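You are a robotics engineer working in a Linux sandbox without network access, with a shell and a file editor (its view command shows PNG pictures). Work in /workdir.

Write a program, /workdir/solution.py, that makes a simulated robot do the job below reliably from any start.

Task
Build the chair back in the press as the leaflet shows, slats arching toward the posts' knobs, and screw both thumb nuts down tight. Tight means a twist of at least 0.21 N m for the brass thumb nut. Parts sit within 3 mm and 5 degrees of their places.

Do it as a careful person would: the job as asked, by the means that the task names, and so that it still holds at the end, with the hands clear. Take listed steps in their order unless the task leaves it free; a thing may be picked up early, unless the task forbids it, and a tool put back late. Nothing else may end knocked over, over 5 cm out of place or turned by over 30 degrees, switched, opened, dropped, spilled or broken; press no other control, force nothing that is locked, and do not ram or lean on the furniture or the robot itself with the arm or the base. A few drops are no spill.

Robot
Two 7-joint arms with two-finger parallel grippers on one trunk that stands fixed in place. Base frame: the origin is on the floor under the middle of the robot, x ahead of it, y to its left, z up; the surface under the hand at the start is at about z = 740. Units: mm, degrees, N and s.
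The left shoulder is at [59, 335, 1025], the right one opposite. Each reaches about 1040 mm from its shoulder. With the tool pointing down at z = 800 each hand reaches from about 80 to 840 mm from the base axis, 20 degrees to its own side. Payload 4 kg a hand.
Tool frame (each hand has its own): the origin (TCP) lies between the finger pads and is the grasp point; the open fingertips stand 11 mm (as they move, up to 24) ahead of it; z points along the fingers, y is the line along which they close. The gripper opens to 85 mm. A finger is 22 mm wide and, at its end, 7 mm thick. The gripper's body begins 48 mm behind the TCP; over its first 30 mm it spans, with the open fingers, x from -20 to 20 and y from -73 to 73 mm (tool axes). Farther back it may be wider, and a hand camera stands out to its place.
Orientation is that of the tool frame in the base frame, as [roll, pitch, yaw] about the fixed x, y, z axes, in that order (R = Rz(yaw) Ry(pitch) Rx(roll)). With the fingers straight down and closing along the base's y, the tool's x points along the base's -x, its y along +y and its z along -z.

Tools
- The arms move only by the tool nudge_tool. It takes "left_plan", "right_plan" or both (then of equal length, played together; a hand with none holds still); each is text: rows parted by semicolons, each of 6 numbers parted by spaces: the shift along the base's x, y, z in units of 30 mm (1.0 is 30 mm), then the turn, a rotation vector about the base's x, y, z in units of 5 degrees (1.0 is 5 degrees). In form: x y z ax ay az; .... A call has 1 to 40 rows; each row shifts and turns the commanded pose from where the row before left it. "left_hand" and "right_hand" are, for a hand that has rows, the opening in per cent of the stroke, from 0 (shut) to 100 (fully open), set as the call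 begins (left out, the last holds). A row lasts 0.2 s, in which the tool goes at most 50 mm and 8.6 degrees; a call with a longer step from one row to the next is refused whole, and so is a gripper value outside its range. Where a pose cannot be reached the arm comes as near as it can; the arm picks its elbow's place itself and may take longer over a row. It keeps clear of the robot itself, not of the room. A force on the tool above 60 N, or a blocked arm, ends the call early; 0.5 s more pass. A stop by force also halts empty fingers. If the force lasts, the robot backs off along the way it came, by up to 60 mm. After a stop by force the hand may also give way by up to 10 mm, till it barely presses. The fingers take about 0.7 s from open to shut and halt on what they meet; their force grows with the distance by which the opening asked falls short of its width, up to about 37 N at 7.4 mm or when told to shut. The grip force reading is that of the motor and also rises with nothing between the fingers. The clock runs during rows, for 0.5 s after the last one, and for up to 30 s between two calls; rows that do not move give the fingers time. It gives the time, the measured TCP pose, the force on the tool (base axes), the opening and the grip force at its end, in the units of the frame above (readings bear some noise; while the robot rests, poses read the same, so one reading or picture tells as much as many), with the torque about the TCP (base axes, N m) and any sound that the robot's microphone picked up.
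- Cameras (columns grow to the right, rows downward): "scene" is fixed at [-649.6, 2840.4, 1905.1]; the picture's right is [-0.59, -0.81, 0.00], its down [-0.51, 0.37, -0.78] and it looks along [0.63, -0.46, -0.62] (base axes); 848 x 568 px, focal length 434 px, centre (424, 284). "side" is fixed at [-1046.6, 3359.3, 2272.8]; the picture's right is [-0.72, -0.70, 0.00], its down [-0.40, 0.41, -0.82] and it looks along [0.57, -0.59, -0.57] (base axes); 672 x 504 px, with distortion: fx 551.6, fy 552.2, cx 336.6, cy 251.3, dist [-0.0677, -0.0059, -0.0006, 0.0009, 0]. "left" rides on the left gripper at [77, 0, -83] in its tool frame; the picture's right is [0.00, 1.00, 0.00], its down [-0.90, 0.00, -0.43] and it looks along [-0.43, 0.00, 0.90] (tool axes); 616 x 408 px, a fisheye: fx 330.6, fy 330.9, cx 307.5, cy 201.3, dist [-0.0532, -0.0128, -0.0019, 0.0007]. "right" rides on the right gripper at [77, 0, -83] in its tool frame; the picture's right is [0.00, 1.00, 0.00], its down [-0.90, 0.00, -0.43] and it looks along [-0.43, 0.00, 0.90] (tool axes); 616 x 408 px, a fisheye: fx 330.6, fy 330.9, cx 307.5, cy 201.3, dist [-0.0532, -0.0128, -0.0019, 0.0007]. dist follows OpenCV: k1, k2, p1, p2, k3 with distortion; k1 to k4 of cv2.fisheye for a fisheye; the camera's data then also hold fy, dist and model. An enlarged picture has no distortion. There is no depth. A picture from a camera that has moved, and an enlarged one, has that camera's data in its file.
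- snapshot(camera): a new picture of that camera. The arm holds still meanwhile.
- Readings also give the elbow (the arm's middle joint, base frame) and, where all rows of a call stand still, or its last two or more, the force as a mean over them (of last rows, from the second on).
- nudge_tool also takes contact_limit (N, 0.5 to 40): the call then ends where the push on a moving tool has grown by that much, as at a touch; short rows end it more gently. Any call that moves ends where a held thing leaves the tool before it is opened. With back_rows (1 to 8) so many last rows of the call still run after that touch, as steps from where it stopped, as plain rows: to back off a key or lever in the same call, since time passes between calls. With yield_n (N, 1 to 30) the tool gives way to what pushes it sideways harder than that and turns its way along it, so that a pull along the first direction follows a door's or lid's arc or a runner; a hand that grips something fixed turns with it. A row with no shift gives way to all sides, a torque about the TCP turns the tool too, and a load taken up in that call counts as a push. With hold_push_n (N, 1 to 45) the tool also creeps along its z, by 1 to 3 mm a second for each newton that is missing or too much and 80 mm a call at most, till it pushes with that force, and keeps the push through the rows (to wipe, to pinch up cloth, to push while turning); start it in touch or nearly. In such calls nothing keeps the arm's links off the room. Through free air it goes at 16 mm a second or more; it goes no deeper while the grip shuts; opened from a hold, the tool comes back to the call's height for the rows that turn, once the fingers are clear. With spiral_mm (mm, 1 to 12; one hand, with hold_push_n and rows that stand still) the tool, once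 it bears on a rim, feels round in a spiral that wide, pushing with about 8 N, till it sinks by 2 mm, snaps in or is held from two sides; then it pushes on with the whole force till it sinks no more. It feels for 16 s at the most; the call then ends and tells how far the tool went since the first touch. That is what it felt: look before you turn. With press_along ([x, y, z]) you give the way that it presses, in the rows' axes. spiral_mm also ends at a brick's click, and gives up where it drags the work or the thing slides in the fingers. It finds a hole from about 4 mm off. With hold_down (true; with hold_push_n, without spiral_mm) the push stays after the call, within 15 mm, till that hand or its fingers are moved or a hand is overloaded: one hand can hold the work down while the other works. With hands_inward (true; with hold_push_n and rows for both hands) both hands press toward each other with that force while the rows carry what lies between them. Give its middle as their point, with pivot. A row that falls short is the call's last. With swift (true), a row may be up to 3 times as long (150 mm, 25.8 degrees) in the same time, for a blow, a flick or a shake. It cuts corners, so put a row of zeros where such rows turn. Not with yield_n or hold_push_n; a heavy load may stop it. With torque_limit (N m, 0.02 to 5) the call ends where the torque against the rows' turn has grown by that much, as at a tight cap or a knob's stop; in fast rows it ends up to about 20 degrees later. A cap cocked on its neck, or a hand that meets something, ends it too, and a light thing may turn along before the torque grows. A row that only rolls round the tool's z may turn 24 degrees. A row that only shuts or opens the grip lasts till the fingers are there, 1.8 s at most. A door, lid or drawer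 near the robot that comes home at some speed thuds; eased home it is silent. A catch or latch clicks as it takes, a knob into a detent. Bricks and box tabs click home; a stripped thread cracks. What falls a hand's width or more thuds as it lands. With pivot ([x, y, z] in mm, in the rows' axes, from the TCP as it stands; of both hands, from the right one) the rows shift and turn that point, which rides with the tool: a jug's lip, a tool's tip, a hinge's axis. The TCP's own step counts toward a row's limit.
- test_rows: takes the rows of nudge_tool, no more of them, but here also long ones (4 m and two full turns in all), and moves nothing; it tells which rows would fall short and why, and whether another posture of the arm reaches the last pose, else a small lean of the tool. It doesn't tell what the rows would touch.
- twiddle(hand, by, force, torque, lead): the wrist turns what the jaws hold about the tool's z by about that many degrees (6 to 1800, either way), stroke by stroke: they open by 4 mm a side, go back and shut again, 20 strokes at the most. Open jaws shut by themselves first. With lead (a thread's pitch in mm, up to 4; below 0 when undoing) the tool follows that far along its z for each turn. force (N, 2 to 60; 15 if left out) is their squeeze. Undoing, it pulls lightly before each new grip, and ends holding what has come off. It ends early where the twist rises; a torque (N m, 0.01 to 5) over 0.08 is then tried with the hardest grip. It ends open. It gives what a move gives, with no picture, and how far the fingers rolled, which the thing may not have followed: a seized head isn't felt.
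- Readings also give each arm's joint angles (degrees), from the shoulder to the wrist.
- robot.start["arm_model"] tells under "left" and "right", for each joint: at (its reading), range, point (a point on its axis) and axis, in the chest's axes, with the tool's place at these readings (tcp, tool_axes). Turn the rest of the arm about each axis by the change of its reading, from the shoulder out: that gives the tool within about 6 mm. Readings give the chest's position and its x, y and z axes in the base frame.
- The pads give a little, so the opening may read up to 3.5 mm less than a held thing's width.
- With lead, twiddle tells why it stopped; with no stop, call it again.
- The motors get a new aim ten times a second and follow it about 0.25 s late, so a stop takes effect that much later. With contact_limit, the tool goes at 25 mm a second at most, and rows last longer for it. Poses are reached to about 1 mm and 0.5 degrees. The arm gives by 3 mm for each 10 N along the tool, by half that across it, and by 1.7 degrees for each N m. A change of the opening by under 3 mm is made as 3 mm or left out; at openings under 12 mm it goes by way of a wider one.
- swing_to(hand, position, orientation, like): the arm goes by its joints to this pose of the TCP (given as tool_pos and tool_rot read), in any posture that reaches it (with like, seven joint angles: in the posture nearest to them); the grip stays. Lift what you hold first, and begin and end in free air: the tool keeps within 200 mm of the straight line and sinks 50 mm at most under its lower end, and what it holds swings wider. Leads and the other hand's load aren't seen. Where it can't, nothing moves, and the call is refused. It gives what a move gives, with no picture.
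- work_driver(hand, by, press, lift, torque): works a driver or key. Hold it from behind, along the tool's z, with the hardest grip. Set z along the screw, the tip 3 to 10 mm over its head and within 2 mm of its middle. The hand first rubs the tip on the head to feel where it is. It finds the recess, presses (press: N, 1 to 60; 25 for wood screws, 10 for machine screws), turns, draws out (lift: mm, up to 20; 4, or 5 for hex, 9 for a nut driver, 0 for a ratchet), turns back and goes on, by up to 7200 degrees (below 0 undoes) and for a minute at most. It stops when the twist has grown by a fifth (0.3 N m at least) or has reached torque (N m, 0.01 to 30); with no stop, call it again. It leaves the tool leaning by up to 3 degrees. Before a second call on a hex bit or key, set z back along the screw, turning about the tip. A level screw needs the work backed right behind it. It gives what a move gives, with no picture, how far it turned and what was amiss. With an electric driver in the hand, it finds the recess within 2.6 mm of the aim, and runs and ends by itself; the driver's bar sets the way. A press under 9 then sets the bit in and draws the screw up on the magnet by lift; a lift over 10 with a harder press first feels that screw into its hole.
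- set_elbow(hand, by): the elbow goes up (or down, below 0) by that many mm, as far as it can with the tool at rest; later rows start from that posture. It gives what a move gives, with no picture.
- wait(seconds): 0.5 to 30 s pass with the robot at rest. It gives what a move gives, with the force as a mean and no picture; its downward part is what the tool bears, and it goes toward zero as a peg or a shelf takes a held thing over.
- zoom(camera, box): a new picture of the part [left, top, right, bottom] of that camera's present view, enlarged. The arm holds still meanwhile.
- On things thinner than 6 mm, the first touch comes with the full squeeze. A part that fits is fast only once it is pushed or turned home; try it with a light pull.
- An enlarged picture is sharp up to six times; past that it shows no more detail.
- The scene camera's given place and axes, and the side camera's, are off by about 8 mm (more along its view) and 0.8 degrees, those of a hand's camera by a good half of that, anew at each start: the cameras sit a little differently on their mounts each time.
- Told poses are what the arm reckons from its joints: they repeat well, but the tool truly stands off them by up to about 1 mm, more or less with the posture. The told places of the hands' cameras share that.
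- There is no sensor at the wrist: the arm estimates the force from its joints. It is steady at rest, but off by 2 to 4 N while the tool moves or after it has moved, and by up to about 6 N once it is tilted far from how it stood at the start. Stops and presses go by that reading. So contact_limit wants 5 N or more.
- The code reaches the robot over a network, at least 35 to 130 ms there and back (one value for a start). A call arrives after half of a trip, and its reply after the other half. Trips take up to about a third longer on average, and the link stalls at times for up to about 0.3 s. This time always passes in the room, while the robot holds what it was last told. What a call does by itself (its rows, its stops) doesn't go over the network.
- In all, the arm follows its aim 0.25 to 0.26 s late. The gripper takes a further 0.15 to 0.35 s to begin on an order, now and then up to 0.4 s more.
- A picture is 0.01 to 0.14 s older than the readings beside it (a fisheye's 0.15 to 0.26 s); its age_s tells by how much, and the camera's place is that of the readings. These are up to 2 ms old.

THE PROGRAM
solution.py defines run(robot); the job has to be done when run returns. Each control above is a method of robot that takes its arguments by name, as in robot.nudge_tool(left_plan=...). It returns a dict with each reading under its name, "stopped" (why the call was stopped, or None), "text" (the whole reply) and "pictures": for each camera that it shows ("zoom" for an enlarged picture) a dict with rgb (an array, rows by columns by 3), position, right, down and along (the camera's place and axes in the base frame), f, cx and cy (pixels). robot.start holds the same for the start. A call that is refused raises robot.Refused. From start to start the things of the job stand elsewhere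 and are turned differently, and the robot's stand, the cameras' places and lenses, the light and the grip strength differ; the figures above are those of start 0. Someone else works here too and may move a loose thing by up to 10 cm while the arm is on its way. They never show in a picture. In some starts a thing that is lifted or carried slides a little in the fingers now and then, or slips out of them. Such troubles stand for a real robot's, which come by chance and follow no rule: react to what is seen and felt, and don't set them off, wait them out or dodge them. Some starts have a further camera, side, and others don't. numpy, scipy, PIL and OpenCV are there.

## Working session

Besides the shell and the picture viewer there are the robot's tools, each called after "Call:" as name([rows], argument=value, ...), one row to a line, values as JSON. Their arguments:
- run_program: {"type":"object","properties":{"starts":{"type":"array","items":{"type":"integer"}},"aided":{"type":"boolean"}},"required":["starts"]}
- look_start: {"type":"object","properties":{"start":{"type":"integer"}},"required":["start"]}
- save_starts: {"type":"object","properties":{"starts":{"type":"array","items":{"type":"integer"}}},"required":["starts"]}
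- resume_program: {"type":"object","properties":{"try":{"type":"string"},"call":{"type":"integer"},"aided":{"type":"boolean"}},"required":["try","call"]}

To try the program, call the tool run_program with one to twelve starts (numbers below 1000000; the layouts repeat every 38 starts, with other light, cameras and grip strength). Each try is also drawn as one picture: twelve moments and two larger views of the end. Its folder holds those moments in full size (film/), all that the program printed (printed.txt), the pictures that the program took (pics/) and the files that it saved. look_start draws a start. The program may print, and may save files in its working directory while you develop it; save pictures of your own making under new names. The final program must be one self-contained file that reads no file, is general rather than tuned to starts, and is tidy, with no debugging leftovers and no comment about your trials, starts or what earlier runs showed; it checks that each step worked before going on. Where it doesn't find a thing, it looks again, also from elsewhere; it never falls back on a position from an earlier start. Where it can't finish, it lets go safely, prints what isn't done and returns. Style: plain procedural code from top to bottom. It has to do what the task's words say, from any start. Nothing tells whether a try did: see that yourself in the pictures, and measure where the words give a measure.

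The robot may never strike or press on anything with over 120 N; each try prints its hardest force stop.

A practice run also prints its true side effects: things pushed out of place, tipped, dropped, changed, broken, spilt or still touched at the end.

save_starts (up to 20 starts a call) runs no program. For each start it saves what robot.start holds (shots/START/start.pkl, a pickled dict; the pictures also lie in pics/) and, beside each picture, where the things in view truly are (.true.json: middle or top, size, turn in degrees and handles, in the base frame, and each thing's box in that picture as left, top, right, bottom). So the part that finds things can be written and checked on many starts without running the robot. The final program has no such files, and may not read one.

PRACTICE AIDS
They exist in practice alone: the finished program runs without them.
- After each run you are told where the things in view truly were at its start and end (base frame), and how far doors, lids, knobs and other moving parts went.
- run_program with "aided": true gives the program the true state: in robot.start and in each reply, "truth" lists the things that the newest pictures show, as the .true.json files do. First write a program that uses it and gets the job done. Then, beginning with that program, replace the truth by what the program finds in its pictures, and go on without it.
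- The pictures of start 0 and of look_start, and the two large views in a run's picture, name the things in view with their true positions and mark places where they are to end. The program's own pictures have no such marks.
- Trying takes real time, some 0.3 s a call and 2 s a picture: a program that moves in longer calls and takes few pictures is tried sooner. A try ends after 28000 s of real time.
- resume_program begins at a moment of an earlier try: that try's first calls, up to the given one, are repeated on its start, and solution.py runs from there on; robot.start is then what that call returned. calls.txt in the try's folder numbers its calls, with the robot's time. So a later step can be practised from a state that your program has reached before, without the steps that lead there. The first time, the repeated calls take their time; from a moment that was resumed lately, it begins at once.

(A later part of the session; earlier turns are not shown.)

```bash
cd /workdir; cat src/c_fit.py src/d_look.py src/e_parts.py
```

```text
# ---------------------------------------------------------------- fitting shapes to pictures

MOUNT_ERROR = {"left": np.zeros(6), "right": np.zeros(6)}
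SURE = 0.45      # how sure a fit must be to count


def camera_of(shot, error=None):
    """The true pose of the camera that took a picture: x to the right, y down, z along its view."""
    error = MOUNT_ERROR[shot["hand"]] if error is None else error
    return shot["told"] @ frame(error[:3], error[3:])


def project(shot, points, error=None):
    local = apply(inv(camera_of(shot, error)), points)
    if shot.get("model") != "fisheye":
        return local[..., :2] / np.maximum(local[..., 2:], 1.0) * shot["f"] + (shot["cx"], shot["cy"])
    radius = np.maximum(np.hypot(local[..., 0], local[..., 1]), 1e-9)
    angle = np.minimum(np.arctan2(radius, local[..., 2]), 1.5)
    bent = angle * np.polyval(np.r_[shot["dist"][::-1], 1.0], angle ** 2)
    return local[..., :2] * (bent / radius)[..., None] * (shot["f"], shot["fy"]) + (shot["cx"], shot["cy"])


def in_picture(shot, points):
    pixels, ahead = project(shot, points), unit(apply(inv(camera_of(shot)), points))[..., 2]
    return ((pixels > 3) & (pixels < np.array(shot["size"]) - 4)).all(axis=-1) & (ahead > 0.55)


def hidden(points, eye, things):
    """Which of the points cannot be seen from the eye for the things (shape, pose) in between."""
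    out = np.zeros(len(points), bool)
    starts = points + 3.0 * unit(eye - points)
    for part, pose in things:
        back = inv(pose)
        start, end = apply(back, starts), apply(back, eye)
        for planes in part["planes"]:
            near = start @ planes[:, :3].T + planes[:, 3] + 0.05
            far = end @ planes[:, :3].T + planes[:, 3] + 0.05
            cross = near / np.where(np.abs(near - far) < 1e-9, 1e-9, near - far)
            enter = np.where(near > 0, np.where(far > 0, 2.0, cross), 0.0).max(axis=1)
            leave = np.where((near <= 0) & (far > 0), cross, 1.0).min(axis=1)
            out |= enter < leave
    return out


def behind(points, eye, balls):
    """Which of the points lie behind any of the balls (x, y, z, radius), seen from the eye."""
    ahead = unit(points - eye) @ (balls[:, :3] - eye).T
    passed = ((balls[:, :3] - eye) ** 2).sum(axis=1) - ahead ** 2 < balls[:, 3] ** 2
    return (passed & (ahead > 0) & (ahead < np.linalg.norm(points - eye, axis=1)[:, None])).any(axis=1)


def visible_edges(part, pose, shot, others):
    """Indices of the part's edge samples that should show in the picture, and how plainly each should."""
    eye = camera_of(shot)[:3, 3]
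    view = unit(apply(inv(pose), eye) - part["points"])
    one, two = (view * part["one"]).sum(axis=1), (view * part["two"]).sum(axis=1)
    outline = (one > 0) != (two > 0)
    crease = part["sharp"] & (np.minimum(one, two) > 0.12)
    index = np.flatnonzero((outline | crease) & (np.abs((view * part["along"]).sum(axis=1)) < 0.995))
    points = apply(pose, part["points"][index])
    clear = in_picture(shot, points) & ~behind(points, eye, shot["arms"])
    index = index[clear][~hidden(points[clear], eye, [(part, pose)] + list(others))]
    return index, np.select([outline[index], one[index] == two[index]], [1.0, 0.5], 0.15)


def edge_profiles(part, pose, shot, others, reach):
    """How much the picture looks like an edge at offsets (mm) across each visible edge sample."""
    index, plain = visible_edges(part, pose, shot, others)
    if len(index) < 3:
        return None
    points = apply(pose, part["points"][index])
    pixels = project(shot, points)
    along = unit(project(shot, points + 0.3 * part["along"][index] @ pose[:3, :3].T) - pixels)
    across = along[:, ::-1] * (1, -1)
    ray = points - camera_of(shot)[:3, 3]
    aside = unit(np.cross(ray, part["along"][index] @ pose[:3, :3].T))
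    scale = np.abs(((project(shot, points + aside) - pixels) * across).sum(axis=1))
    pitch = max(0.7 / np.median(scale), reach / 60)
    offsets = np.arange(-np.ceil(reach / pitch) - 4, np.ceil(reach / pitch) + 5) * pitch
    line = pixels[:, None] + across[:, None] * (offsets[None] * scale[:, None])[..., None]
    colour = 0.0
    for slide in (-1.2, -0.6, 0.0, 0.6, 1.2):
        spot = (line + along[:, None] * np.maximum(1.0, 0.5 * scale)[:, None, None] * slide).astype(np.float32)
        colour = colour + cv2.remap(shot["tone"], spot[..., 0], spot[..., 1], cv2.INTER_LINEAR,
                                    borderMode=cv2.BORDER_REPLICATE) / 5
    slope = np.linalg.norm(gaussian_filter1d(colour, 1.2, axis=1, order=1), axis=2)
    peak = (slope[:, 1:-1] > slope[:, :-2]) & (slope[:, 1:-1] >= slope[:, 2:])
    rows, columns = np.nonzero(peak)
    before, here, after = (slope[rows, columns + k] for k in range(3))
    where = offsets[columns + 1] + pitch * 0.5 * (before - after) / (before - 2 * here + after)
    strength = here ** 2 / (here ** 2 + 0.03 ** 2)
    keep = strength > 0.05
    return {"shot": shot, "local": part["points"][index], "pixels": pixels, "across": across / scale[:, None],
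            "rows": rows[keep], "where": where[keep], "strength": strength[keep], "pitch": pitch, "plain": plain}


def offsets_of(profile, pose, error=None):
    """How far (mm) each sample would move across its edge with the part at this pose."""
    moved = project(profile["shot"], apply(pose, profile["local"]), error) - profile["pixels"]
    return (moved * profile["across"]).sum(axis=1)


def pull_of(profile, offsets, width):
    """For each sample, the way to the best edge near its offset and how much that edge counts."""
    away = profile["where"] - offsets[profile["rows"]]
    weight = profile["strength"] * np.exp(-0.5 * (away / max(width, 0.8 * profile["pitch"])) ** 2)
    order = np.argsort(weight)
    way, best = np.zeros(len(offsets)), np.zeros(len(offsets))
    way[profile["rows"][order]], best[profile["rows"][order]] = away[order], weight[order]
    return way, best


def scan(profiles, slopes, steps, width):
    """The edge support at each of many small steps of the pose."""
    support = np.zeros(len(steps))
    for profile, slope in zip(profiles, slopes):
        cell = max(width, profile["pitch"]) / 2
        half = int(np.abs(profile["where"]).max(initial=1.0) / cell) + 6
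        table = np.zeros((len(slope), 2 * half + 1), np.float32)
        for k in range(-4, 5):
            column = np.round(profile["where"] / cell).astype(int) + k
            value = profile["strength"] * np.exp(-0.125 * (column - profile["where"] / cell) ** 2)
            np.maximum.at(table, (profile["rows"], column + half), value)
        some = np.arange(0, len(slope), 1 + len(slope) // 400)
        column = np.clip(np.round(slope[some] @ steps.T / cell).astype(int) + half, 0, 2 * half)
        support += table[some[:, None], column].sum(axis=0) * len(slope) / len(some)
    return support


def fit(part, pose, shots, free, others=(), scanned=3):
    """Fit a part's pose to pictures; gives the pose, how sure it is (0 to 1) and the evidence in all.

    `free` holds the ways in which the pose may be off: rows of shift and turn in base axes, each
    as long as the largest error expected. The first `scanned` of them are searched through. The
    first two are shifts, and it is sure only if the edges that fix either of them were found."""
    free = np.array(free, float)
    total = np.zeros(len(free))
    for width in (None, 0.6, 0.35, 0.2):
        reach = 2.5
        if width is None:
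            corners = part["points"]
            spans = np.array([np.linalg.norm(apply(nudged(pose, way), corners) - apply(pose, corners), axis=1).max()
                              for way in free[:scanned]])
            reach = max(reach, size(spans))
        profiles = [p for p in (edge_profiles(part, pose, shot, others, reach) for shot in shots) if p]
        if not profiles:
            return pose, 0.0, -np.inf
        slopes = [np.array([offsets_of(p, nudged(pose, 0.01 * way)) * 100 for way in free]).T for p in profiles]
        step = np.zeros(len(free))
        if width is None:
            width = max(0.5, float(spans.prod() / 1200) ** (1 / scanned))
            axes = [np.linspace(-1, 1, 2 * int(np.ceil(span / width)) + 1) for span in spans]
            steps = np.zeros((int(np.prod([len(a) for a in axes])), len(free)))
            steps[:, :scanned] = np.array(np.meshgrid(*axes)).reshape(scanned, -1).T
            support = scan(profiles, slopes, steps, width)
            step = steps[np.argmax(support * (1 - 0.03 * (steps ** 2).sum(axis=1)))]
        for _ in range(6):
            pulls = [pull_of(p, slope @ step, width) for p, slope in zip(profiles, slopes)]
            way, weight = np.hstack([w for w, _ in pulls]), np.hstack([w for _, w in pulls])
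            slope = np.vstack(slopes)
            step = step + np.linalg.solve(slope.T @ (slope * weight[:, None]) + 2 * np.eye(len(free)),
                                          slope.T @ (way * weight) - 2 * (total + step))
        pose, total = nudged(pose, step @ free), total + step
    found = np.hstack([pull_of(p, slope @ step, 0.5)[1] for p, slope in zip(profiles, slopes)])
    plain = np.hstack([p["plain"] for p in profiles])
    fixing = np.vstack(slopes)[:, :2] / np.linalg.norm(free[:2, :3], axis=1).clip(1) * np.sqrt(plain)[:, None]
    shares = np.linalg.solve(fixing.T @ fixing + 2 * np.eye(2), fixing.T @ (fixing * found[:, None]) + np.eye(2))
    return pose, float(np.linalg.eigvals(shares).real.min()), float((found - 0.35) @ plain)


def fit_near_or_far(part, pose, shots, ways, others):
    """Fit a part that is most likely close to the pose; `ways` gives the ways for a spread (mm)."""
    near, far = (fit(part, pose, shots, ways(spread), others) for spread in (4, 13))
    return far if far[1] > SURE and far[2] > near[2] + 0.1 * abs(near[2]) + 6 else near
# ---------------------------------------------------------------- taking pictures

LENS = {}      # for each hand, its camera's data and that camera's pose in the tool's frame


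def arms_in_view(hand, pose):
    """Balls that cover what a hand's camera may see of the robot with the tool at the pose."""
    balls = hand_balls(opening(hand))
    balls = balls[(balls[:, 2] > -95) & (balls[:, 0] < 50)]
    other = OTHER[hand]
    centres, radii = arm_balls(other, joints(other), opening(other), NOTHING)
    return np.vstack([np.c_[apply(pose, balls[:, :3]), balls[:, 3]], np.c_[centres[0], radii]])


def as_shot(picture, hand):
    told = shift(*picture["position"])
    told[:3, :3] = Rotation.from_matrix(np.array([picture["right"], picture["down"], picture["along"]]).T).as_matrix()
    tone = np.log(cv2.GaussianBlur(picture["rgb"].astype(np.float32), (0, 0), 0.6) + 25.0)
    return dict(picture, hand=hand, told=told, tone=tone, size=tone.shape[1::-1], tool=tool(hand),
                arms=arms_in_view(hand, tool(hand)))


def planned_shot(hand, pose=None):
    """Without its pixels, the picture that a hand's camera would take with the tool here or at the pose."""
    pose = tool(hand) if pose is None else pose
    return dict(LENS[hand], told=pose @ LENS[hand]["mount"], arms=arms_in_view(hand, pose))


def snapshot(hand):
    return as_shot(call("snapshot", camera=hand)["pictures"][hand], hand)


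def enlarge(hand, points, margin=8.0):
    """Enlarged pictures of those of the points that are in view, with a margin (mm) round them."""
    whole = planned_shot(hand)
    points = points[in_picture(whole, points)]
    if not len(points):
        return []
    pixels = project(whole, points)
    spans, middle = np.ptp(pixels, axis=0), (pixels.min(axis=0) + pixels.max(axis=0)) / 2
    if spans.max() > 300:
        side = (pixels > middle)[:, np.argmax(spans)]
        return enlarge(hand, points[side], margin) + enlarge(hand, points[~side], margin)
    nearest = np.linalg.norm(points - whole["told"][:3, 3], axis=1).min()
    half = np.clip(spans.max() / 2 + margin * whole["f"] / nearest, 45, min(whole["size"]) / 2 - 2)
    middle = np.clip(middle, half, np.array(whole["size"]) - 1 - half)
    reply = call("zoom", camera=hand, box=[int(v) for v in np.r_[middle - half, middle + half]])
    return [as_shot(reply["pictures"]["zoom"], hand)]


def in_sight(hand, part, pose, others, tool_pose=None):
    """The points of a part's edges that a hand's camera sees with the tool here or at the given pose."""
    return apply(pose, part["points"][visible_edges(part, pose, planned_shot(hand, tool_pose), others)[0]])


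def view_cost(hand, poses, points, toward, distance):
    """How poorly tool poses show the points, seen from about that distance on the side `toward`."""
    cameras = poses @ LENS[hand]["mount"]
    local = np.einsum("nji,nkj->nki", cameras[:, :3, :3], points[None] - cameras[:, None, :3, 3])
    radius = np.maximum(np.hypot(local[..., 0], local[..., 1]), 1e-6)
    off = np.degrees(np.arctan2(radius, local[..., 2])) / radius
    side, down = np.abs(local[..., 0] * off), local[..., 1] * off
    fingers = np.minimum(down - 3, np.maximum(side - 11, down - 26))
    outside = np.maximum(np.maximum(side - 44, -down - 28), np.maximum(fingers, 0)).max(axis=1)
    away = cameras[:, :3, 3] - points.mean(axis=0)
    angle = np.degrees(np.arccos(np.clip(unit(away) @ unit(toward), -1, 1)))
    return outside + 20 * np.maximum(0, poses[:, 2, 2] + 0.25) + (angle / 16) ** 2 + (np.log(np.linalg.norm(away, axis=1) / distance) / 0.28) ** 2


def viewpoint(hand, points, toward, distance, blocks, others):
    """The best posture for looking at the points, clear of the other arm in the given postures, or None."""
    here, (low, high) = joints(hand), limits(hand)
    usual = CHANCE.normal((0, 25, 0, 95, 0, 55, 0), (50, 25, 40, 30, 50, 35, 90), (2500, 7))
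    angles = np.vstack([here, CHANCE.normal(here, 25, (1500, 7)), usual])
    for spread in (16, 11, 8, 5, 3, 0):
        angles = np.clip(angles, low + 2, high - 2)
        cost = view_cost(hand, chain(hand, angles)[2], points, toward, distance)
        cost += np.abs(angles - here).max(axis=1) / 60 + (np.abs(angles - here).max(axis=1) > 0.5) * 0.4
        order = np.argsort(cost)[:250]
        angles, cost = angles[order], cost[order]
        cost += np.maximum(0, 30 - room(hand, angles, 85, NOTHING, blocks, [])) / 2
        cost += np.maximum(0, 45 - apart(hand, angles, 85, NOTHING, others)) / 3
        cost += np.maximum(0, 1 - slack(hand, angles) / 20) ** 2
        best = angles[np.argsort(cost)[:30]]
        angles = np.vstack([best, CHANCE.normal(np.repeat(best, 40, axis=0), spread)])
    return best[0] if room(hand, best[0], 85, NOTHING, blocks, others)[0] > 15 else None
# ---------------------------------------------------------------- the parts, each in its own frame

TABLE = 740.0
RUNG_HOLES, SLAT_SLOTS = (-167.0, -107.0, -47.0), (18.3, 78.3, 138.3)      # along a post, from its middle
CRADLES, RODS, ROD_TOP = (-115.0, 130.0), (-240.0, 240.0), 248.0            # on the press, from its middle


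def block(x0, x1, y0, y1, z0, z1):
    return shift((x0 + x1) / 2, (y0 + y1) / 2, (z0 + z1) / 2), np.array([x1 - x0, y1 - y0, z1 - z0]) / 2


def holds(point, headings, width, pitches, depths, cost=0.0, liked=15):
    """Grasps (tool pose, width, cost) round a point, which the fingertips pass by one of the depths."""
    return [(aim(point, heading, pitch) @ shift(x=5 * np.sin(np.radians(pitch)), z=depth - fingertip(width)), width,
             cost + ((pitch - liked) / 45) ** 2 + (depths[0] - depth) / 8)
            for heading in headings for pitch in pitches for depth in depths]


def odd_holds(point, headings, width, depths):
    """Grasps from all round the line along which the fingers close, for a part that lies otherwise than it should."""
    return [(aim(point, heading, pitch) @ shift(x=x, z=depth - fingertip(width)), width,
             2 + abs(x) / 8 + (depths[0] - depth) / 6)
            for heading in headings for pitch in range(0, 360, 10) for x in (-8, -4, 0, 4, 8) for depth in depths]


def part(solids, marks, grasps, turns=(0,), flips=(0,), spacing=1.5, odd=()):
    """A part's shape with the blocks and balls that cover it, its grasps and the turns that leave it alike."""
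    out = shape(solids, marks, spacing)
    out["blocks"] = [block(*np.c_[points.min(axis=0), points.max(axis=0)].ravel()) for points in solids]
    low, high = np.vstack(solids).min(axis=0), np.vstack(solids).max(axis=0)
    cells = np.ceil((high - low) / max(min(high - low), 14) - 0.2).clip(1).astype(int)
    out["balls"] = np.array([[*(low + (np.array(cell) + 0.5) * (high - low) / cells), size((high - low) / cells) / 2.3]
                             for cell in np.ndindex(*cells)])
    return dict(out, grasps=grasps, odd=odd, alike=np.array([turn(z=z) @ turn(x=x) for z in turns for x in flips]))


def make_press():
    solids = [box(-39.5, 39.5, -269.5, 269.5, 0, 19.6)]
    for y in CRADLES:
        solids.append(box(-25, 25, y - 13.8, y + 13.8, 19.6, 28))
        solids += [np.array([[side * x, y + end, z] for end in (-13.8, 13.8)
                             for x, z in ((14.35, 28), (25, 28), (25, 55), (17.35, 55), (14.35, 52))]) for side in (1, -1)]
    for y, side in ((-214.3, -1), (200.8, 1)):
        solids.append(np.array([[x, y + side * out, z] for x in (-15, 15)
                                for out, z in ((0, 19.6), (14, 19.6), (14, 50), (3.4, 50), (0, 46.6))]))
    solids += [lathe([(4, 26), (4, ROD_TOP - 1.2), (2.8, ROD_TOP)], 0, y) for y in RODS]
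    return part(solids, (), [], spacing=2.0)


def make_post():
    body = np.array([[x + way * inset, a * y, b * z] for x, way in ((-207, 1), (173, -1))
                     for inset, y, z in ((0, 14, 9), (3.5, 9, 14)) for a in (1, -1) for b in (1, -1)])
    knob = lathe([(6.2, 177.3), (11, 184.6), (11.5, 191.5), (8, 200.5), (3, 206.5)])[:, ::-1]
    marks = [ring(r, z, x) for x in RUNG_HOLES for r, z in ((5, 12.4), (6.6, 14))]
    marks += [rectangle(13.1 + out, 3.1 + out, 12.4 + out, x) for x in SLAT_SLOTS for out in (0, 1.6)]
    grasps = [(side @ pose, width, cost) for side in (np.eye(4), turn(x=180)) for x in (-12, -50, 25)
              for pose, width, cost in holds((x, 0, 0), (0, 180), 28, range(-30, 71, 10), (11, 7), abs(x + 12) / 30)]
    return part([body, knob], marks, grasps, spacing=2.0)


def make_rung():
    half = [(4.0, 69), (4.75, 68.2), (4.76, 55), (5.7, 35), (6.35, 15)]
    grasps = holds((0, 0, 55), (0,), 10.5, range(-55, 66, 10), (12, 5), liked=5)
    return part([lathe(half + [(6.5, 0)] + [(r, -z) for r, z in half])], (), grasps, range(0, 360, 15), (0, 180),
                odd=odd_holds((0, 0, 50), (0,), 10.5, (9, 4)))


def make_slat():
    body = np.array([[x, y, 53 * z] for z in np.linspace(-1, 1, 13) for y in (-3, 3)
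                     for x in (-12.5, 12.5 + 12.6 * np.cos(z * np.pi / 2))])
    tenons = [np.vstack([rectangle(12.4, 3, 53 * end), rectangle(12.4, 3, 68.2 * end), rectangle(11.6, 2.2, 69 * end)])
              for end in (1, -1)]
    grasps = holds((0, 0, 54), (0, 180), 6, range(-30, 61, 10), (12,), liked=5)
    grasps += holds((0, 0, 62), (90, -90), 25, range(-55, 66, 10), (6, 4), cost=1.0)
    odd = odd_holds((0, 0, 60), (90, -90), 25, (5, 1.5)) + odd_holds((0, 0, 54), (0, 180), 6, (9,))
    return part([body] + tenons, (), grasps, flips=(0, 180), odd=odd)


def make_saddle():
    solids = [box(-14, 14, -25, 25, 0, 12), box(-14, 14, 14.5, 25, -12, 0), box(-14, 14, -25, -14.5, -12, 0)]
    grasps = holds((0, 0, 2), (0,), 50, range(-20, 61, 10), (10, 6))
    grasps += holds((0, 0, 9), (90,), 28, range(-20, 61, 10), (6, 3), cost=0.5)
    odd = odd_holds((0, 0, 1), (0,), 50, (9, 5)) + odd_holds((0, 0, 6), (90,), 28, (8, 4))
    return part(solids, (), grasps, (0, 180), odd=odd)


def make_bar():
    grasps = [grasp for x in (0, -40, 40)
              for grasp in holds((x, 0, 0), (0,), 30, range(-30, 71, 10), (7, 4, 1), abs(x) / 25)]
    return part([box(-260, 260, -15, 15, -10, 10)], [ring(5, 10, x) for x in RODS], grasps, (0, 180), (0, 180), 2.0)


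def make_washer():
    grasps = holds((0, 0, 0), (0,), 24, range(-30, 66, 10), (5,), liked=35)
    return part([lathe([(12, -1.5), (12, 1.5)])], [ring(4.5, 1.5), ring(4.5, -1.5)[::-1]], grasps, range(0, 360, 15), (0, 180),
                1.0, odd_holds((0, 0, 0), (0,), 24, (2, 0, -1)))


def make_nut():
    solids = [lathe([(16, -2.5), (16, 7.5)], sides=12), lathe([(9, -7.5), (9, -2.5)])]
    grasps = holds((0, 0, 1), (15,), 31, range(-30, 66, 10), (6, 3), liked=25)
    return part(solids, [ring(4.3, 7.5), ring(4.3, -7.5)[::-1]], grasps, range(0, 360, 30), spacing=1.0,
                odd=odd_holds((0, 0, 2.5), (15,), 31, (6, 3)))


def make_leaflet():
    """A card that leans back on an easel, from the middle of its foot."""
    lean = turn(y=26)
    out = part([np.vstack([apply(lean, box(0, 1, -210, 210, 0, 300)), rectangle(70, 210, 0, 75)])], (), [], spacing=6.0)
    pose, half = block(-4, 140, -214, 214, -10, 305)
    return dict(out, blocks=[(lean @ pose, half)])


def make_fingers():
    """The outlines that a hand's camera sees on the wide open fingers, in the tool's frame."""
    lines = [np.array([[x, 42.75, z] for x, z in ((-11, -26.3), (11, -26.3), (11, 9.2), (9, 11.2), (-9, 11.2), (-11, 9.2))]),
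             np.array([[11, y, z] for y, z in ((44.3, -26.3), (49.4, -26.3), (49.4, 8), (44.3, 8))]),
             np.array([[x, y, -26.3] for x, y in ((11, 42.75), (-11, 42.75), (-11, 44.3), (11, 44.3))])]
    return shape([], lines + [line[::-1] * (1, -1, 1) for line in lines], 1.5)


PARTS = {"fingers": make_fingers(), "press": make_press(), "post": make_post(), "rung": make_rung(), "slat": make_slat(),
         "saddle": make_saddle(), "bar": make_bar(), "washer": make_washer(), "nut": make_nut(), "leaflet": make_leaflet(),
         "rack": part([np.vstack([box(-62.5, 62.5, -80, 80, 0, 20), rectangle(60.5, 78, 22)])], (), [], spacing=2.0),
         "rest": part([box(-60, 60, -30, 30, 0, 3), box(-41, -29, -22, 22, 3, 15), box(29, 41, -22, 22, 3, 15)],
                      (), [], (0, 180))}
LYING = {      # how things are laid out on the table
    "rack": [turn(z=0), turn(z=180)], "rest": [turn(z=0)], "bar": [shift(z=10)], "saddle": [shift(z=12)],
    "nut": [shift(z=7.5)], "post": [turn(z=z) @ shift(17, 0, 14) @ turn(x=180) for z in (0, 180)]}
UPSET = {      # how else parts may come to lie
    "rung": [shift(z=6.5) @ turn(y=90)], "slat": [shift(z=3) @ turn(z=90) @ turn(x=90)], "washer": [shift(z=1.5)],
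    "nut": [shift(z=7.5) @ turn(x=180), shift(z=15.5) @ turn(y=90) @ turn(z=15)],
    "saddle": [shift(z=12) @ turn(x=180), shift(z=14) @ turn(y=90), shift(z=14) @ turn(y=-90)],
    "post": [turn(z=z) @ shift(17, 0, 14) for z in (0, 180)], "bar": []}
```

```bash
cd /workdir; cat src/f_find.py src/g_plan.py
```

```text
# ---------------------------------------------------------------- spotting things on the table

CELL = 2.5
PALE, RUDDY = np.float32([1.6, 0, -1]), np.float32([3, -2.4, -0.6])      # mixes of tones in which things stand out
Outline = namedtuple("Outline", "line rims mix step sweep", defaults=(180,))


def closed(corners):
    return np.vstack([corners, corners[:1]])[:, :2]


OUTLINES = {      # the line round a lying thing, the heights of its lower and upper rim, the step and sweep of its yaw
    "press": Outline(closed(rectangle(39.5, 269.5, 0)), (0, 19.6), RUDDY, 1.0),
    "leaflet": Outline(np.array([[0, 210], [0, 70], [0, -70], [0, -210]]), (0, 0), np.float32([0.3, 0.3, 0.3]), 1.0),
    "rack": Outline(closed(rectangle(62.5, 80, 0)), (0, 22), RUDDY, 4.0),
    "rest": Outline(closed(rectangle(60, 30, 0)), (0, 3), PALE, 5.0),
    "bar": Outline(closed(rectangle(260, 15, 0)), (0, 20), PALE, 1.0),
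    "post": Outline(closed(rectangle(190, 14, 0)), (4, 24), PALE, 1.25),
    "saddle": Outline(closed(rectangle(14, 25, 0)), (4, 24), RUDDY, 10.0),
    "nut": Outline(closed(ring(15.8, 0)), (2, 14), PALE, 180.0),
    "washer": Outline(closed(ring(12, 0)), (0, 3), PALE, 180.0),
    "rung": Outline(closed(np.array([(69, -4.8), (69, 4.8), (0, 6.4), (-69, 4.8), (-69, -4.8), (0, -6.4)])),
                    (6, 6), PALE, 2.5),
    "slat": Outline(closed(np.array([(69, -12.5), (69, 12.5), (53, 12.5), (27, 21.5), (0, 25), (-27, 21.5),
                                     (-53, 12.5), (-69, 12.5), (-69, -12.5)])), (0, 6), RUDDY, 2.5, 360)}


def cells_behind(shot, grid, points):
    """Where on a level grid (column, row) the points seem to lie in a picture."""
    eye = camera_of(shot)[:3, 3]
    cast = eye + (points - eye) * (eye[2] - grid[0, 0, 2]) / np.maximum(eye[2] - points[:, 2:], 5)
    return np.clip((cast - grid[0, 0])[:, 1::-1] / CELL, -20000, 20000).round().astype(np.int32)


def covered(shot, grid, solids, spots):
    """Which cells of a level grid lie behind any of the solids (point sets), or next to any of the spots."""
    mask = np.zeros(grid.shape[:2], np.uint8)
    for points in solids:
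        if points[:, 2].min() < camera_of(shot)[2, 3] - 5:
            cv2.fillConvexPoly(mask, cv2.convexHull(cells_behind(shot, grid, points)), 1)
    for column, row in cells_behind(shot, grid, spots).tolist():
        cv2.circle(mask, (column, row), 1, 1, -1)
    return mask > 0


def rim_maps(kind, shots, low, high, known, fallen):
    """For 24 directions, how much each place looks like the rim of a thing whose side faces that way.

    A fallen part may lie on other things, so it may be lighter or darker than its ground."""
    mix = np.c_[PALE, RUDDY] if fallen else np.c_[OUTLINES[kind].mix, np.zeros(3, np.float32)]
    xs, ys = (np.arange(a, b, CELL) for a, b in zip(low, high))
    level = np.stack(np.meshgrid(xs, ys, [TABLE], indexing="ij"), axis=-1)[:, :, 0]
    total, weight = (np.full((24, len(xs), len(ys)), value, np.float32) for value in (0.03, 0.1))
    solids = [apply(pose, points) for part, pose in known for points in part["solids"]]
    solids = [points for points in solids if not fallen or points[:, 2].max() > TABLE + 32]
    corners = unit([p for p in itertools.product((-1, 0, 1), repeat=3) if any(p)])
    for shot in shots:
        toward = (camera_of(shot)[:3, 3] - level).astype(np.float32)
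        sharpness = np.minimum(1, 0.9 * shot["f"] ** 2 * toward[..., 2] / np.linalg.norm(toward, axis=2) ** 3)
        arms = [ball[:3] + (ball[3] + 2) * corners for ball in shot["arms"]]
        edges = np.vstack([np.zeros((0, 3))] + [apply(pose, part["points"][visible_edges(part, pose, shot, ())[0]])
                                                for part, pose in known if fallen])
        views = []
        for grid in (level + (0, 0, z) for z in OUTLINES[kind].rims):
            pixels = project(shot, grid).astype(np.float32)
            view = cv2.remap(shot["tone"] @ mix, pixels[..., 0], pixels[..., 1], cv2.INTER_LINEAR)
            slope = np.stack(np.gradient(cv2.GaussianBlur(view, (0, 0), 0.8), axis=(0, 1)), axis=-1)
            seen = in_picture(shot, grid) & ~covered(shot, grid, solids + arms, edges)
            views.append((slope, (slope ** 2).sum(axis=(2, 3)), sharpness * seen))
        for k, way in enumerate(ring(1, 0)[:, :2].astype(np.float32)):
            facing = toward[..., :2] @ way > 0
            for (slope, steep, seen), side in zip(views, (facing, ~facing)):
                rise = slope[..., 0] * way[0] + slope[..., 1] * way[1]
                fall = ((rise if fallen else np.minimum(0, rise)) ** 2).sum(axis=2)
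                total[k] += seen * side * fall / (3 * steep - 2 * fall + 0.035 ** 2)
                weight[k] += seen * side
    return total / weight


def sides_of(line):
    """Points along an outline with the way that it faces there, gathered by the quarter that they face."""
    sides = {}
    for a, b in zip(line, line[1:]):
        facing, count = np.degrees(np.arctan2(a[0] - b[0], b[1] - a[1])), int(np.clip(size(b - a) / 7, 1, 16))
        sides.setdefault(round(facing / 90) % 4, []).extend(
            (a + (b - a) * (k + 0.5) / count, facing) for k in range(count))
    return list(sides.values())


def spot(kind, shots, low, high, known, count, fallen=False):
    """The likeliest places (score, pose) of a thing of this kind on the table between two corners."""
    outline, maps = OUTLINES[kind], rim_maps(kind, shots, low, high, known, fallen)
    sides, (rows, columns) = sides_of(outline.line), maps.shape[1:]
    pad = int(np.linalg.norm(outline.line, axis=1).max() / CELL) + 2
    maps = np.pad(maps, ((0, 0), (pad, pad), (pad, pad)), constant_values=0.1)
    best, yaws = np.zeros((2, rows, columns), np.float32)
    for yaw in np.arange(0, outline.sweep, outline.step) - 90:
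        spin, score = turn(z=yaw)[:2, :2], 1.0
        for side in sides:
            total = np.zeros((rows, columns), np.float32)
            for point, facing in side:
                row, column = np.round(spin @ point / CELL).astype(int) + pad
                total += maps[round((facing + yaw) / 15) % 24, row:row + rows, column:column + columns]
            score = score * (total / len(side) + 0.05) ** (len(side) ** 0.5 / sum(len(s) ** 0.5 for s in sides))
        yaws[score > best], best = yaw, np.maximum(best, score)
    places = []
    for _ in range(count):
        row, column = np.unravel_index(np.argmax(best), best.shape)
        places.append((float(best[row, column]),
                       shift(low[0] + row * CELL, low[1] + column * CELL, TABLE) @ turn(z=yaws[row, column])))
        cv2.circle(best, (int(column), int(row)), 10, 0.0, -1)
    return places
# ---------------------------------------------------------------- choosing a grasp

THINGS = {}      # name -> pose of each thing whose place is known; a name begins with the thing's kind
BACK_OFF, LIFT = 70.0, 50.0


def kind_of(name):
    return name.split()[0]


def part_of(name):
    return PARTS[kind_of(name)]


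def span_of(name):
    """How far a part reaches from its middle."""
    return np.linalg.norm(part_of(name)["points"], axis=1).max()


def ways_of(name):
    return LYING.get(kind_of(name), []) + UPSET[kind_of(name)]


def things_but(*names):
    return [(part_of(name), pose) for name, pose in THINGS.items() if name not in names]


def blocks_but(*names):
    """What the arms must keep clear of: the room round the press, and all known things but the named ones."""
    press = THINGS["press"]
    fixed = [block(-345, 600, -600, 1500, -120, 1.2), block(-1500, 1500, -700, -486, -700, 1500),
             block(115, 330, 395, 900, 0, 290), block(330, 500, -700, 1500, 0, 1500),
             block(-330, 330, 545, 1300, 0, 330)]
    if "rack" not in THINGS:
        fixed += [block(-400, 200, -500, 600, 0, 160), block(90, 330, -420, 120, 0, 290)]
    out = [(press @ pose, half) for pose, half in fixed] + [block(-260, -110, -90, 90, 0, 2200)]
    return out + [(place @ pose, half) for thing, place in things_but(*names) for pose, half in thing["blocks"]]


def hand_room(poses, width, blocks):
    balls = hand_balls(width)
    return room_for(carried(poses, balls), balls[:, 3], blocks)


def pick_path(pose, lift=LIFT):
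    return [pose @ shift(z=-BACK_OFF), pose, shift(z=lift) @ pose]


def place_path(pose, drop):
    return [shift(z=drop) @ pose, pose, pose @ shift(z=-BACK_OFF)]


def rough_costs(hand, name, poses, height, width, blocks, part_pose):
    """For tool poses at a part, a quick cost (infinite where the hand won't fit) and the opening to come with."""
    cost, wide = np.full(len(poses), np.inf), np.zeros(len(poses))
    reach = np.array([stretch(hand, p) for p in (poses, shift(z=height) @ poses, poses @ shift(z=-BACK_OFF))])
    index = np.flatnonzero((reach.min(axis=0) > 262) & (reach.max(axis=0) < 729) & (poses[:, 2, 2] < -0.2))
    for some in (blocks[:1], blocks):
        if len(index):
            index = index[hand_room(poses[index], width, some) > 0]
    own = [(part_pose @ pose, half) for pose, half in part_of(name)["blocks"]]
    for extra in (6, 10, 16):
        if not len(index):
            break
        ways = [poses[index] @ shift(z=-back) for back in (0, 12, 25, 45)]
        spare = np.min([hand_room(way, width + extra, blocks) for way in ways], axis=0)
        index = index[(spare > 0) & (hand_room(poses[index], width + extra, own) > -1)]
        cost[index], wide[index] = (16 - extra) / 5, width + extra
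    across = np.maximum(0, poses[:, 1, 3] * -SIDE[hand] - 60) / 200
    return cost + across + np.maximum(0, reach.max(axis=0) - 660) / 25 + np.maximum(0, 340 - reach.min(axis=0)) / 40, wide


def facing(hand, poses):
    """A small cost for tool poses whose camera is not on the side away from the shoulder."""
    away = unit((poses[:, :3, 3] - shoulder_of(hand)) * (1, 1, 0))
    return 0.5 * (1 - (unit(poses[:, :3, 0] * (1, 1, 0)) * away).sum(axis=1))


def choose_grasp(name, start, goal, drop, grasps):
    """The best of the grasps for taking a part from a pose and lowering it by `drop` to its goal, or None."""
    alike, blocks, options = part_of(name)["alike"], blocks_but(name), []
    for hand, (grasp, width, cost) in itertools.product(HANDS, grasps):
        picks, places = start @ alike @ grasp, goal @ alike @ grasp
        if max(picks[:, 2, 2].min(), places[:, 2, 2].min()) < -0.2:
            pick_cost, pick_wide = rough_costs(hand, name, picks, LIFT, width, blocks, start)
            if np.isfinite(pick_cost.min()):
                place_cost, place_wide = rough_costs(hand, name, places, drop, width, blocks, goal)
                options.append((cost + pick_cost.min() + place_cost.min(), cost, hand, grasp, width,
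                                (picks, pick_cost, pick_wide, pick_path, LIFT),
                                (places, place_cost, place_wide, place_path, drop)))
    best = {"cost": np.inf}
    for count, (rough, cost, hand, grasp, width, *ends) in enumerate(sorted(options, key=lambda option: option[0])):
        if rough + 1.0 >= best["cost"] or (count > 12 and "hand" in best):
            break
        chosen = []
        for poses, costs, wides, path, height in ends:
            order = [k for k in np.argsort(costs + facing(hand, poses))[:5] if np.isfinite(costs[k])]
            tried = [(costs[k] + best_track(hand, path(poses[k], height), wides[k], blocks)[0], k) for k in order]
            extra, k = min(tried)
            cost += extra
            chosen += [poses[k], wides[k]]
        if cost < best["cost"]:
            pick, pick_width, place, place_width = chosen
            best = {"cost": cost, "name": name, "hand": hand, "width": width, "held": inv(grasp), "pick": pick,
                    "pick width": pick_width, "goal": place @ inv(grasp), "place width": place_width}
    return best if "hand" in best else None


def plan_move(name, start, goal, drop):
    return (choose_grasp(name, start, goal, drop, part_of(name)["grasps"])
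            or choose_grasp(name, start, goal, drop, part_of(name)["odd"]))


def upset(name, pose, goal):
    """By how many degrees a part must be tipped to lie as it does at its goal."""
    return np.degrees(np.arccos(np.clip(((pose @ part_of(name)["alike"])[:, 2, :3] @ goal[2, :3]).max(), -1, 1)))


def stopovers(name, way):
    """Poses in which a part could lie in this way on the table, those with most room round them first."""
    press, balls = THINGS["press"], part_of(name)["balls"]
    poses = np.array([press @ shift(x, y) @ turn(z=yaw) @ way for x in range(-300, -99, 25)
                      for y in range(-330, 331, 30) for yaw in CHANCE.uniform(0, 360, 4)])
    edge, half = block(-900, -365, -900, 900, 0, 900)
    spare = room_for(carried(poses, balls), balls[:, 3], blocks_but(name)[1:] + [(press @ edge, half)])
    order = np.argsort(np.abs(poses[:, 1, 3]) / 10 - spare + CHANCE.normal(0, 4, len(poses)))
    return poses[order[spare[order] > 15][:12]]


def plan_stopover(name, goal, drop):
    """A plan for laying a part down so that it can then be taken to its goal, or at least lies nearer its way up."""
    start, nearer = THINGS[name], None
    for way in sorted(ways_of(name), key=lambda way: upset(name, way, goal)):
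        gain = upset(name, start, goal) - upset(name, way, goal)
        for pose in stopovers(name, way) if gain > -30 else ():
            plan = plan_move(name, start, pose, LIFT)
            if plan and plan_move(name, pose, goal, drop):
                return plan
            if gain > 45:
                nearer = nearer or plan
    return nearer


# ---------------------------------------------------------------- bringing the hands into place


def look_at(hand, points, toward, distance, others=()):
    """Bring a free hand's camera to bear on the points, out of the other arm's way; tells whether it got there."""
    blocks = blocks_but()
    goal = viewpoint(hand, points, np.array(toward, float), distance, blocks, [joints(OTHER[hand]), *others])
    if goal is None or not travel(hand, goal, blocks):
        return False
    if opening(hand) < 80:
        grip(hand, 85)
    return True


def park(hand):
    return travel(hand, PARKED[hand], blocks_but())


def go(hand, path, width, name):
    """Bring a hand to where a path begins, in a posture from which it can follow it; the other arm makes way."""
    track, other = best_track(hand, path, width, blocks_but(name))[1], OTHER[hand]
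    if track is None:
        raise Trouble(f"cannot reach there for the {kind_of(name)}")
    passed = np.vstack([np.linspace(joints(hand), track[0], 8)[1:], track])
    for attempt in range(3):
        if attempt or apart(hand, passed, width, LOAD[hand], [joints(other)]).min() < 25:
            if not park(other) and park(hand):
                park(other)
        if apart(hand, track, width, LOAD[hand], [joints(other)]).min() > 0 and travel(hand, track[0], blocks_but()):
            return track
    raise Trouble(f"found no free way for the {kind_of(name)}")
```

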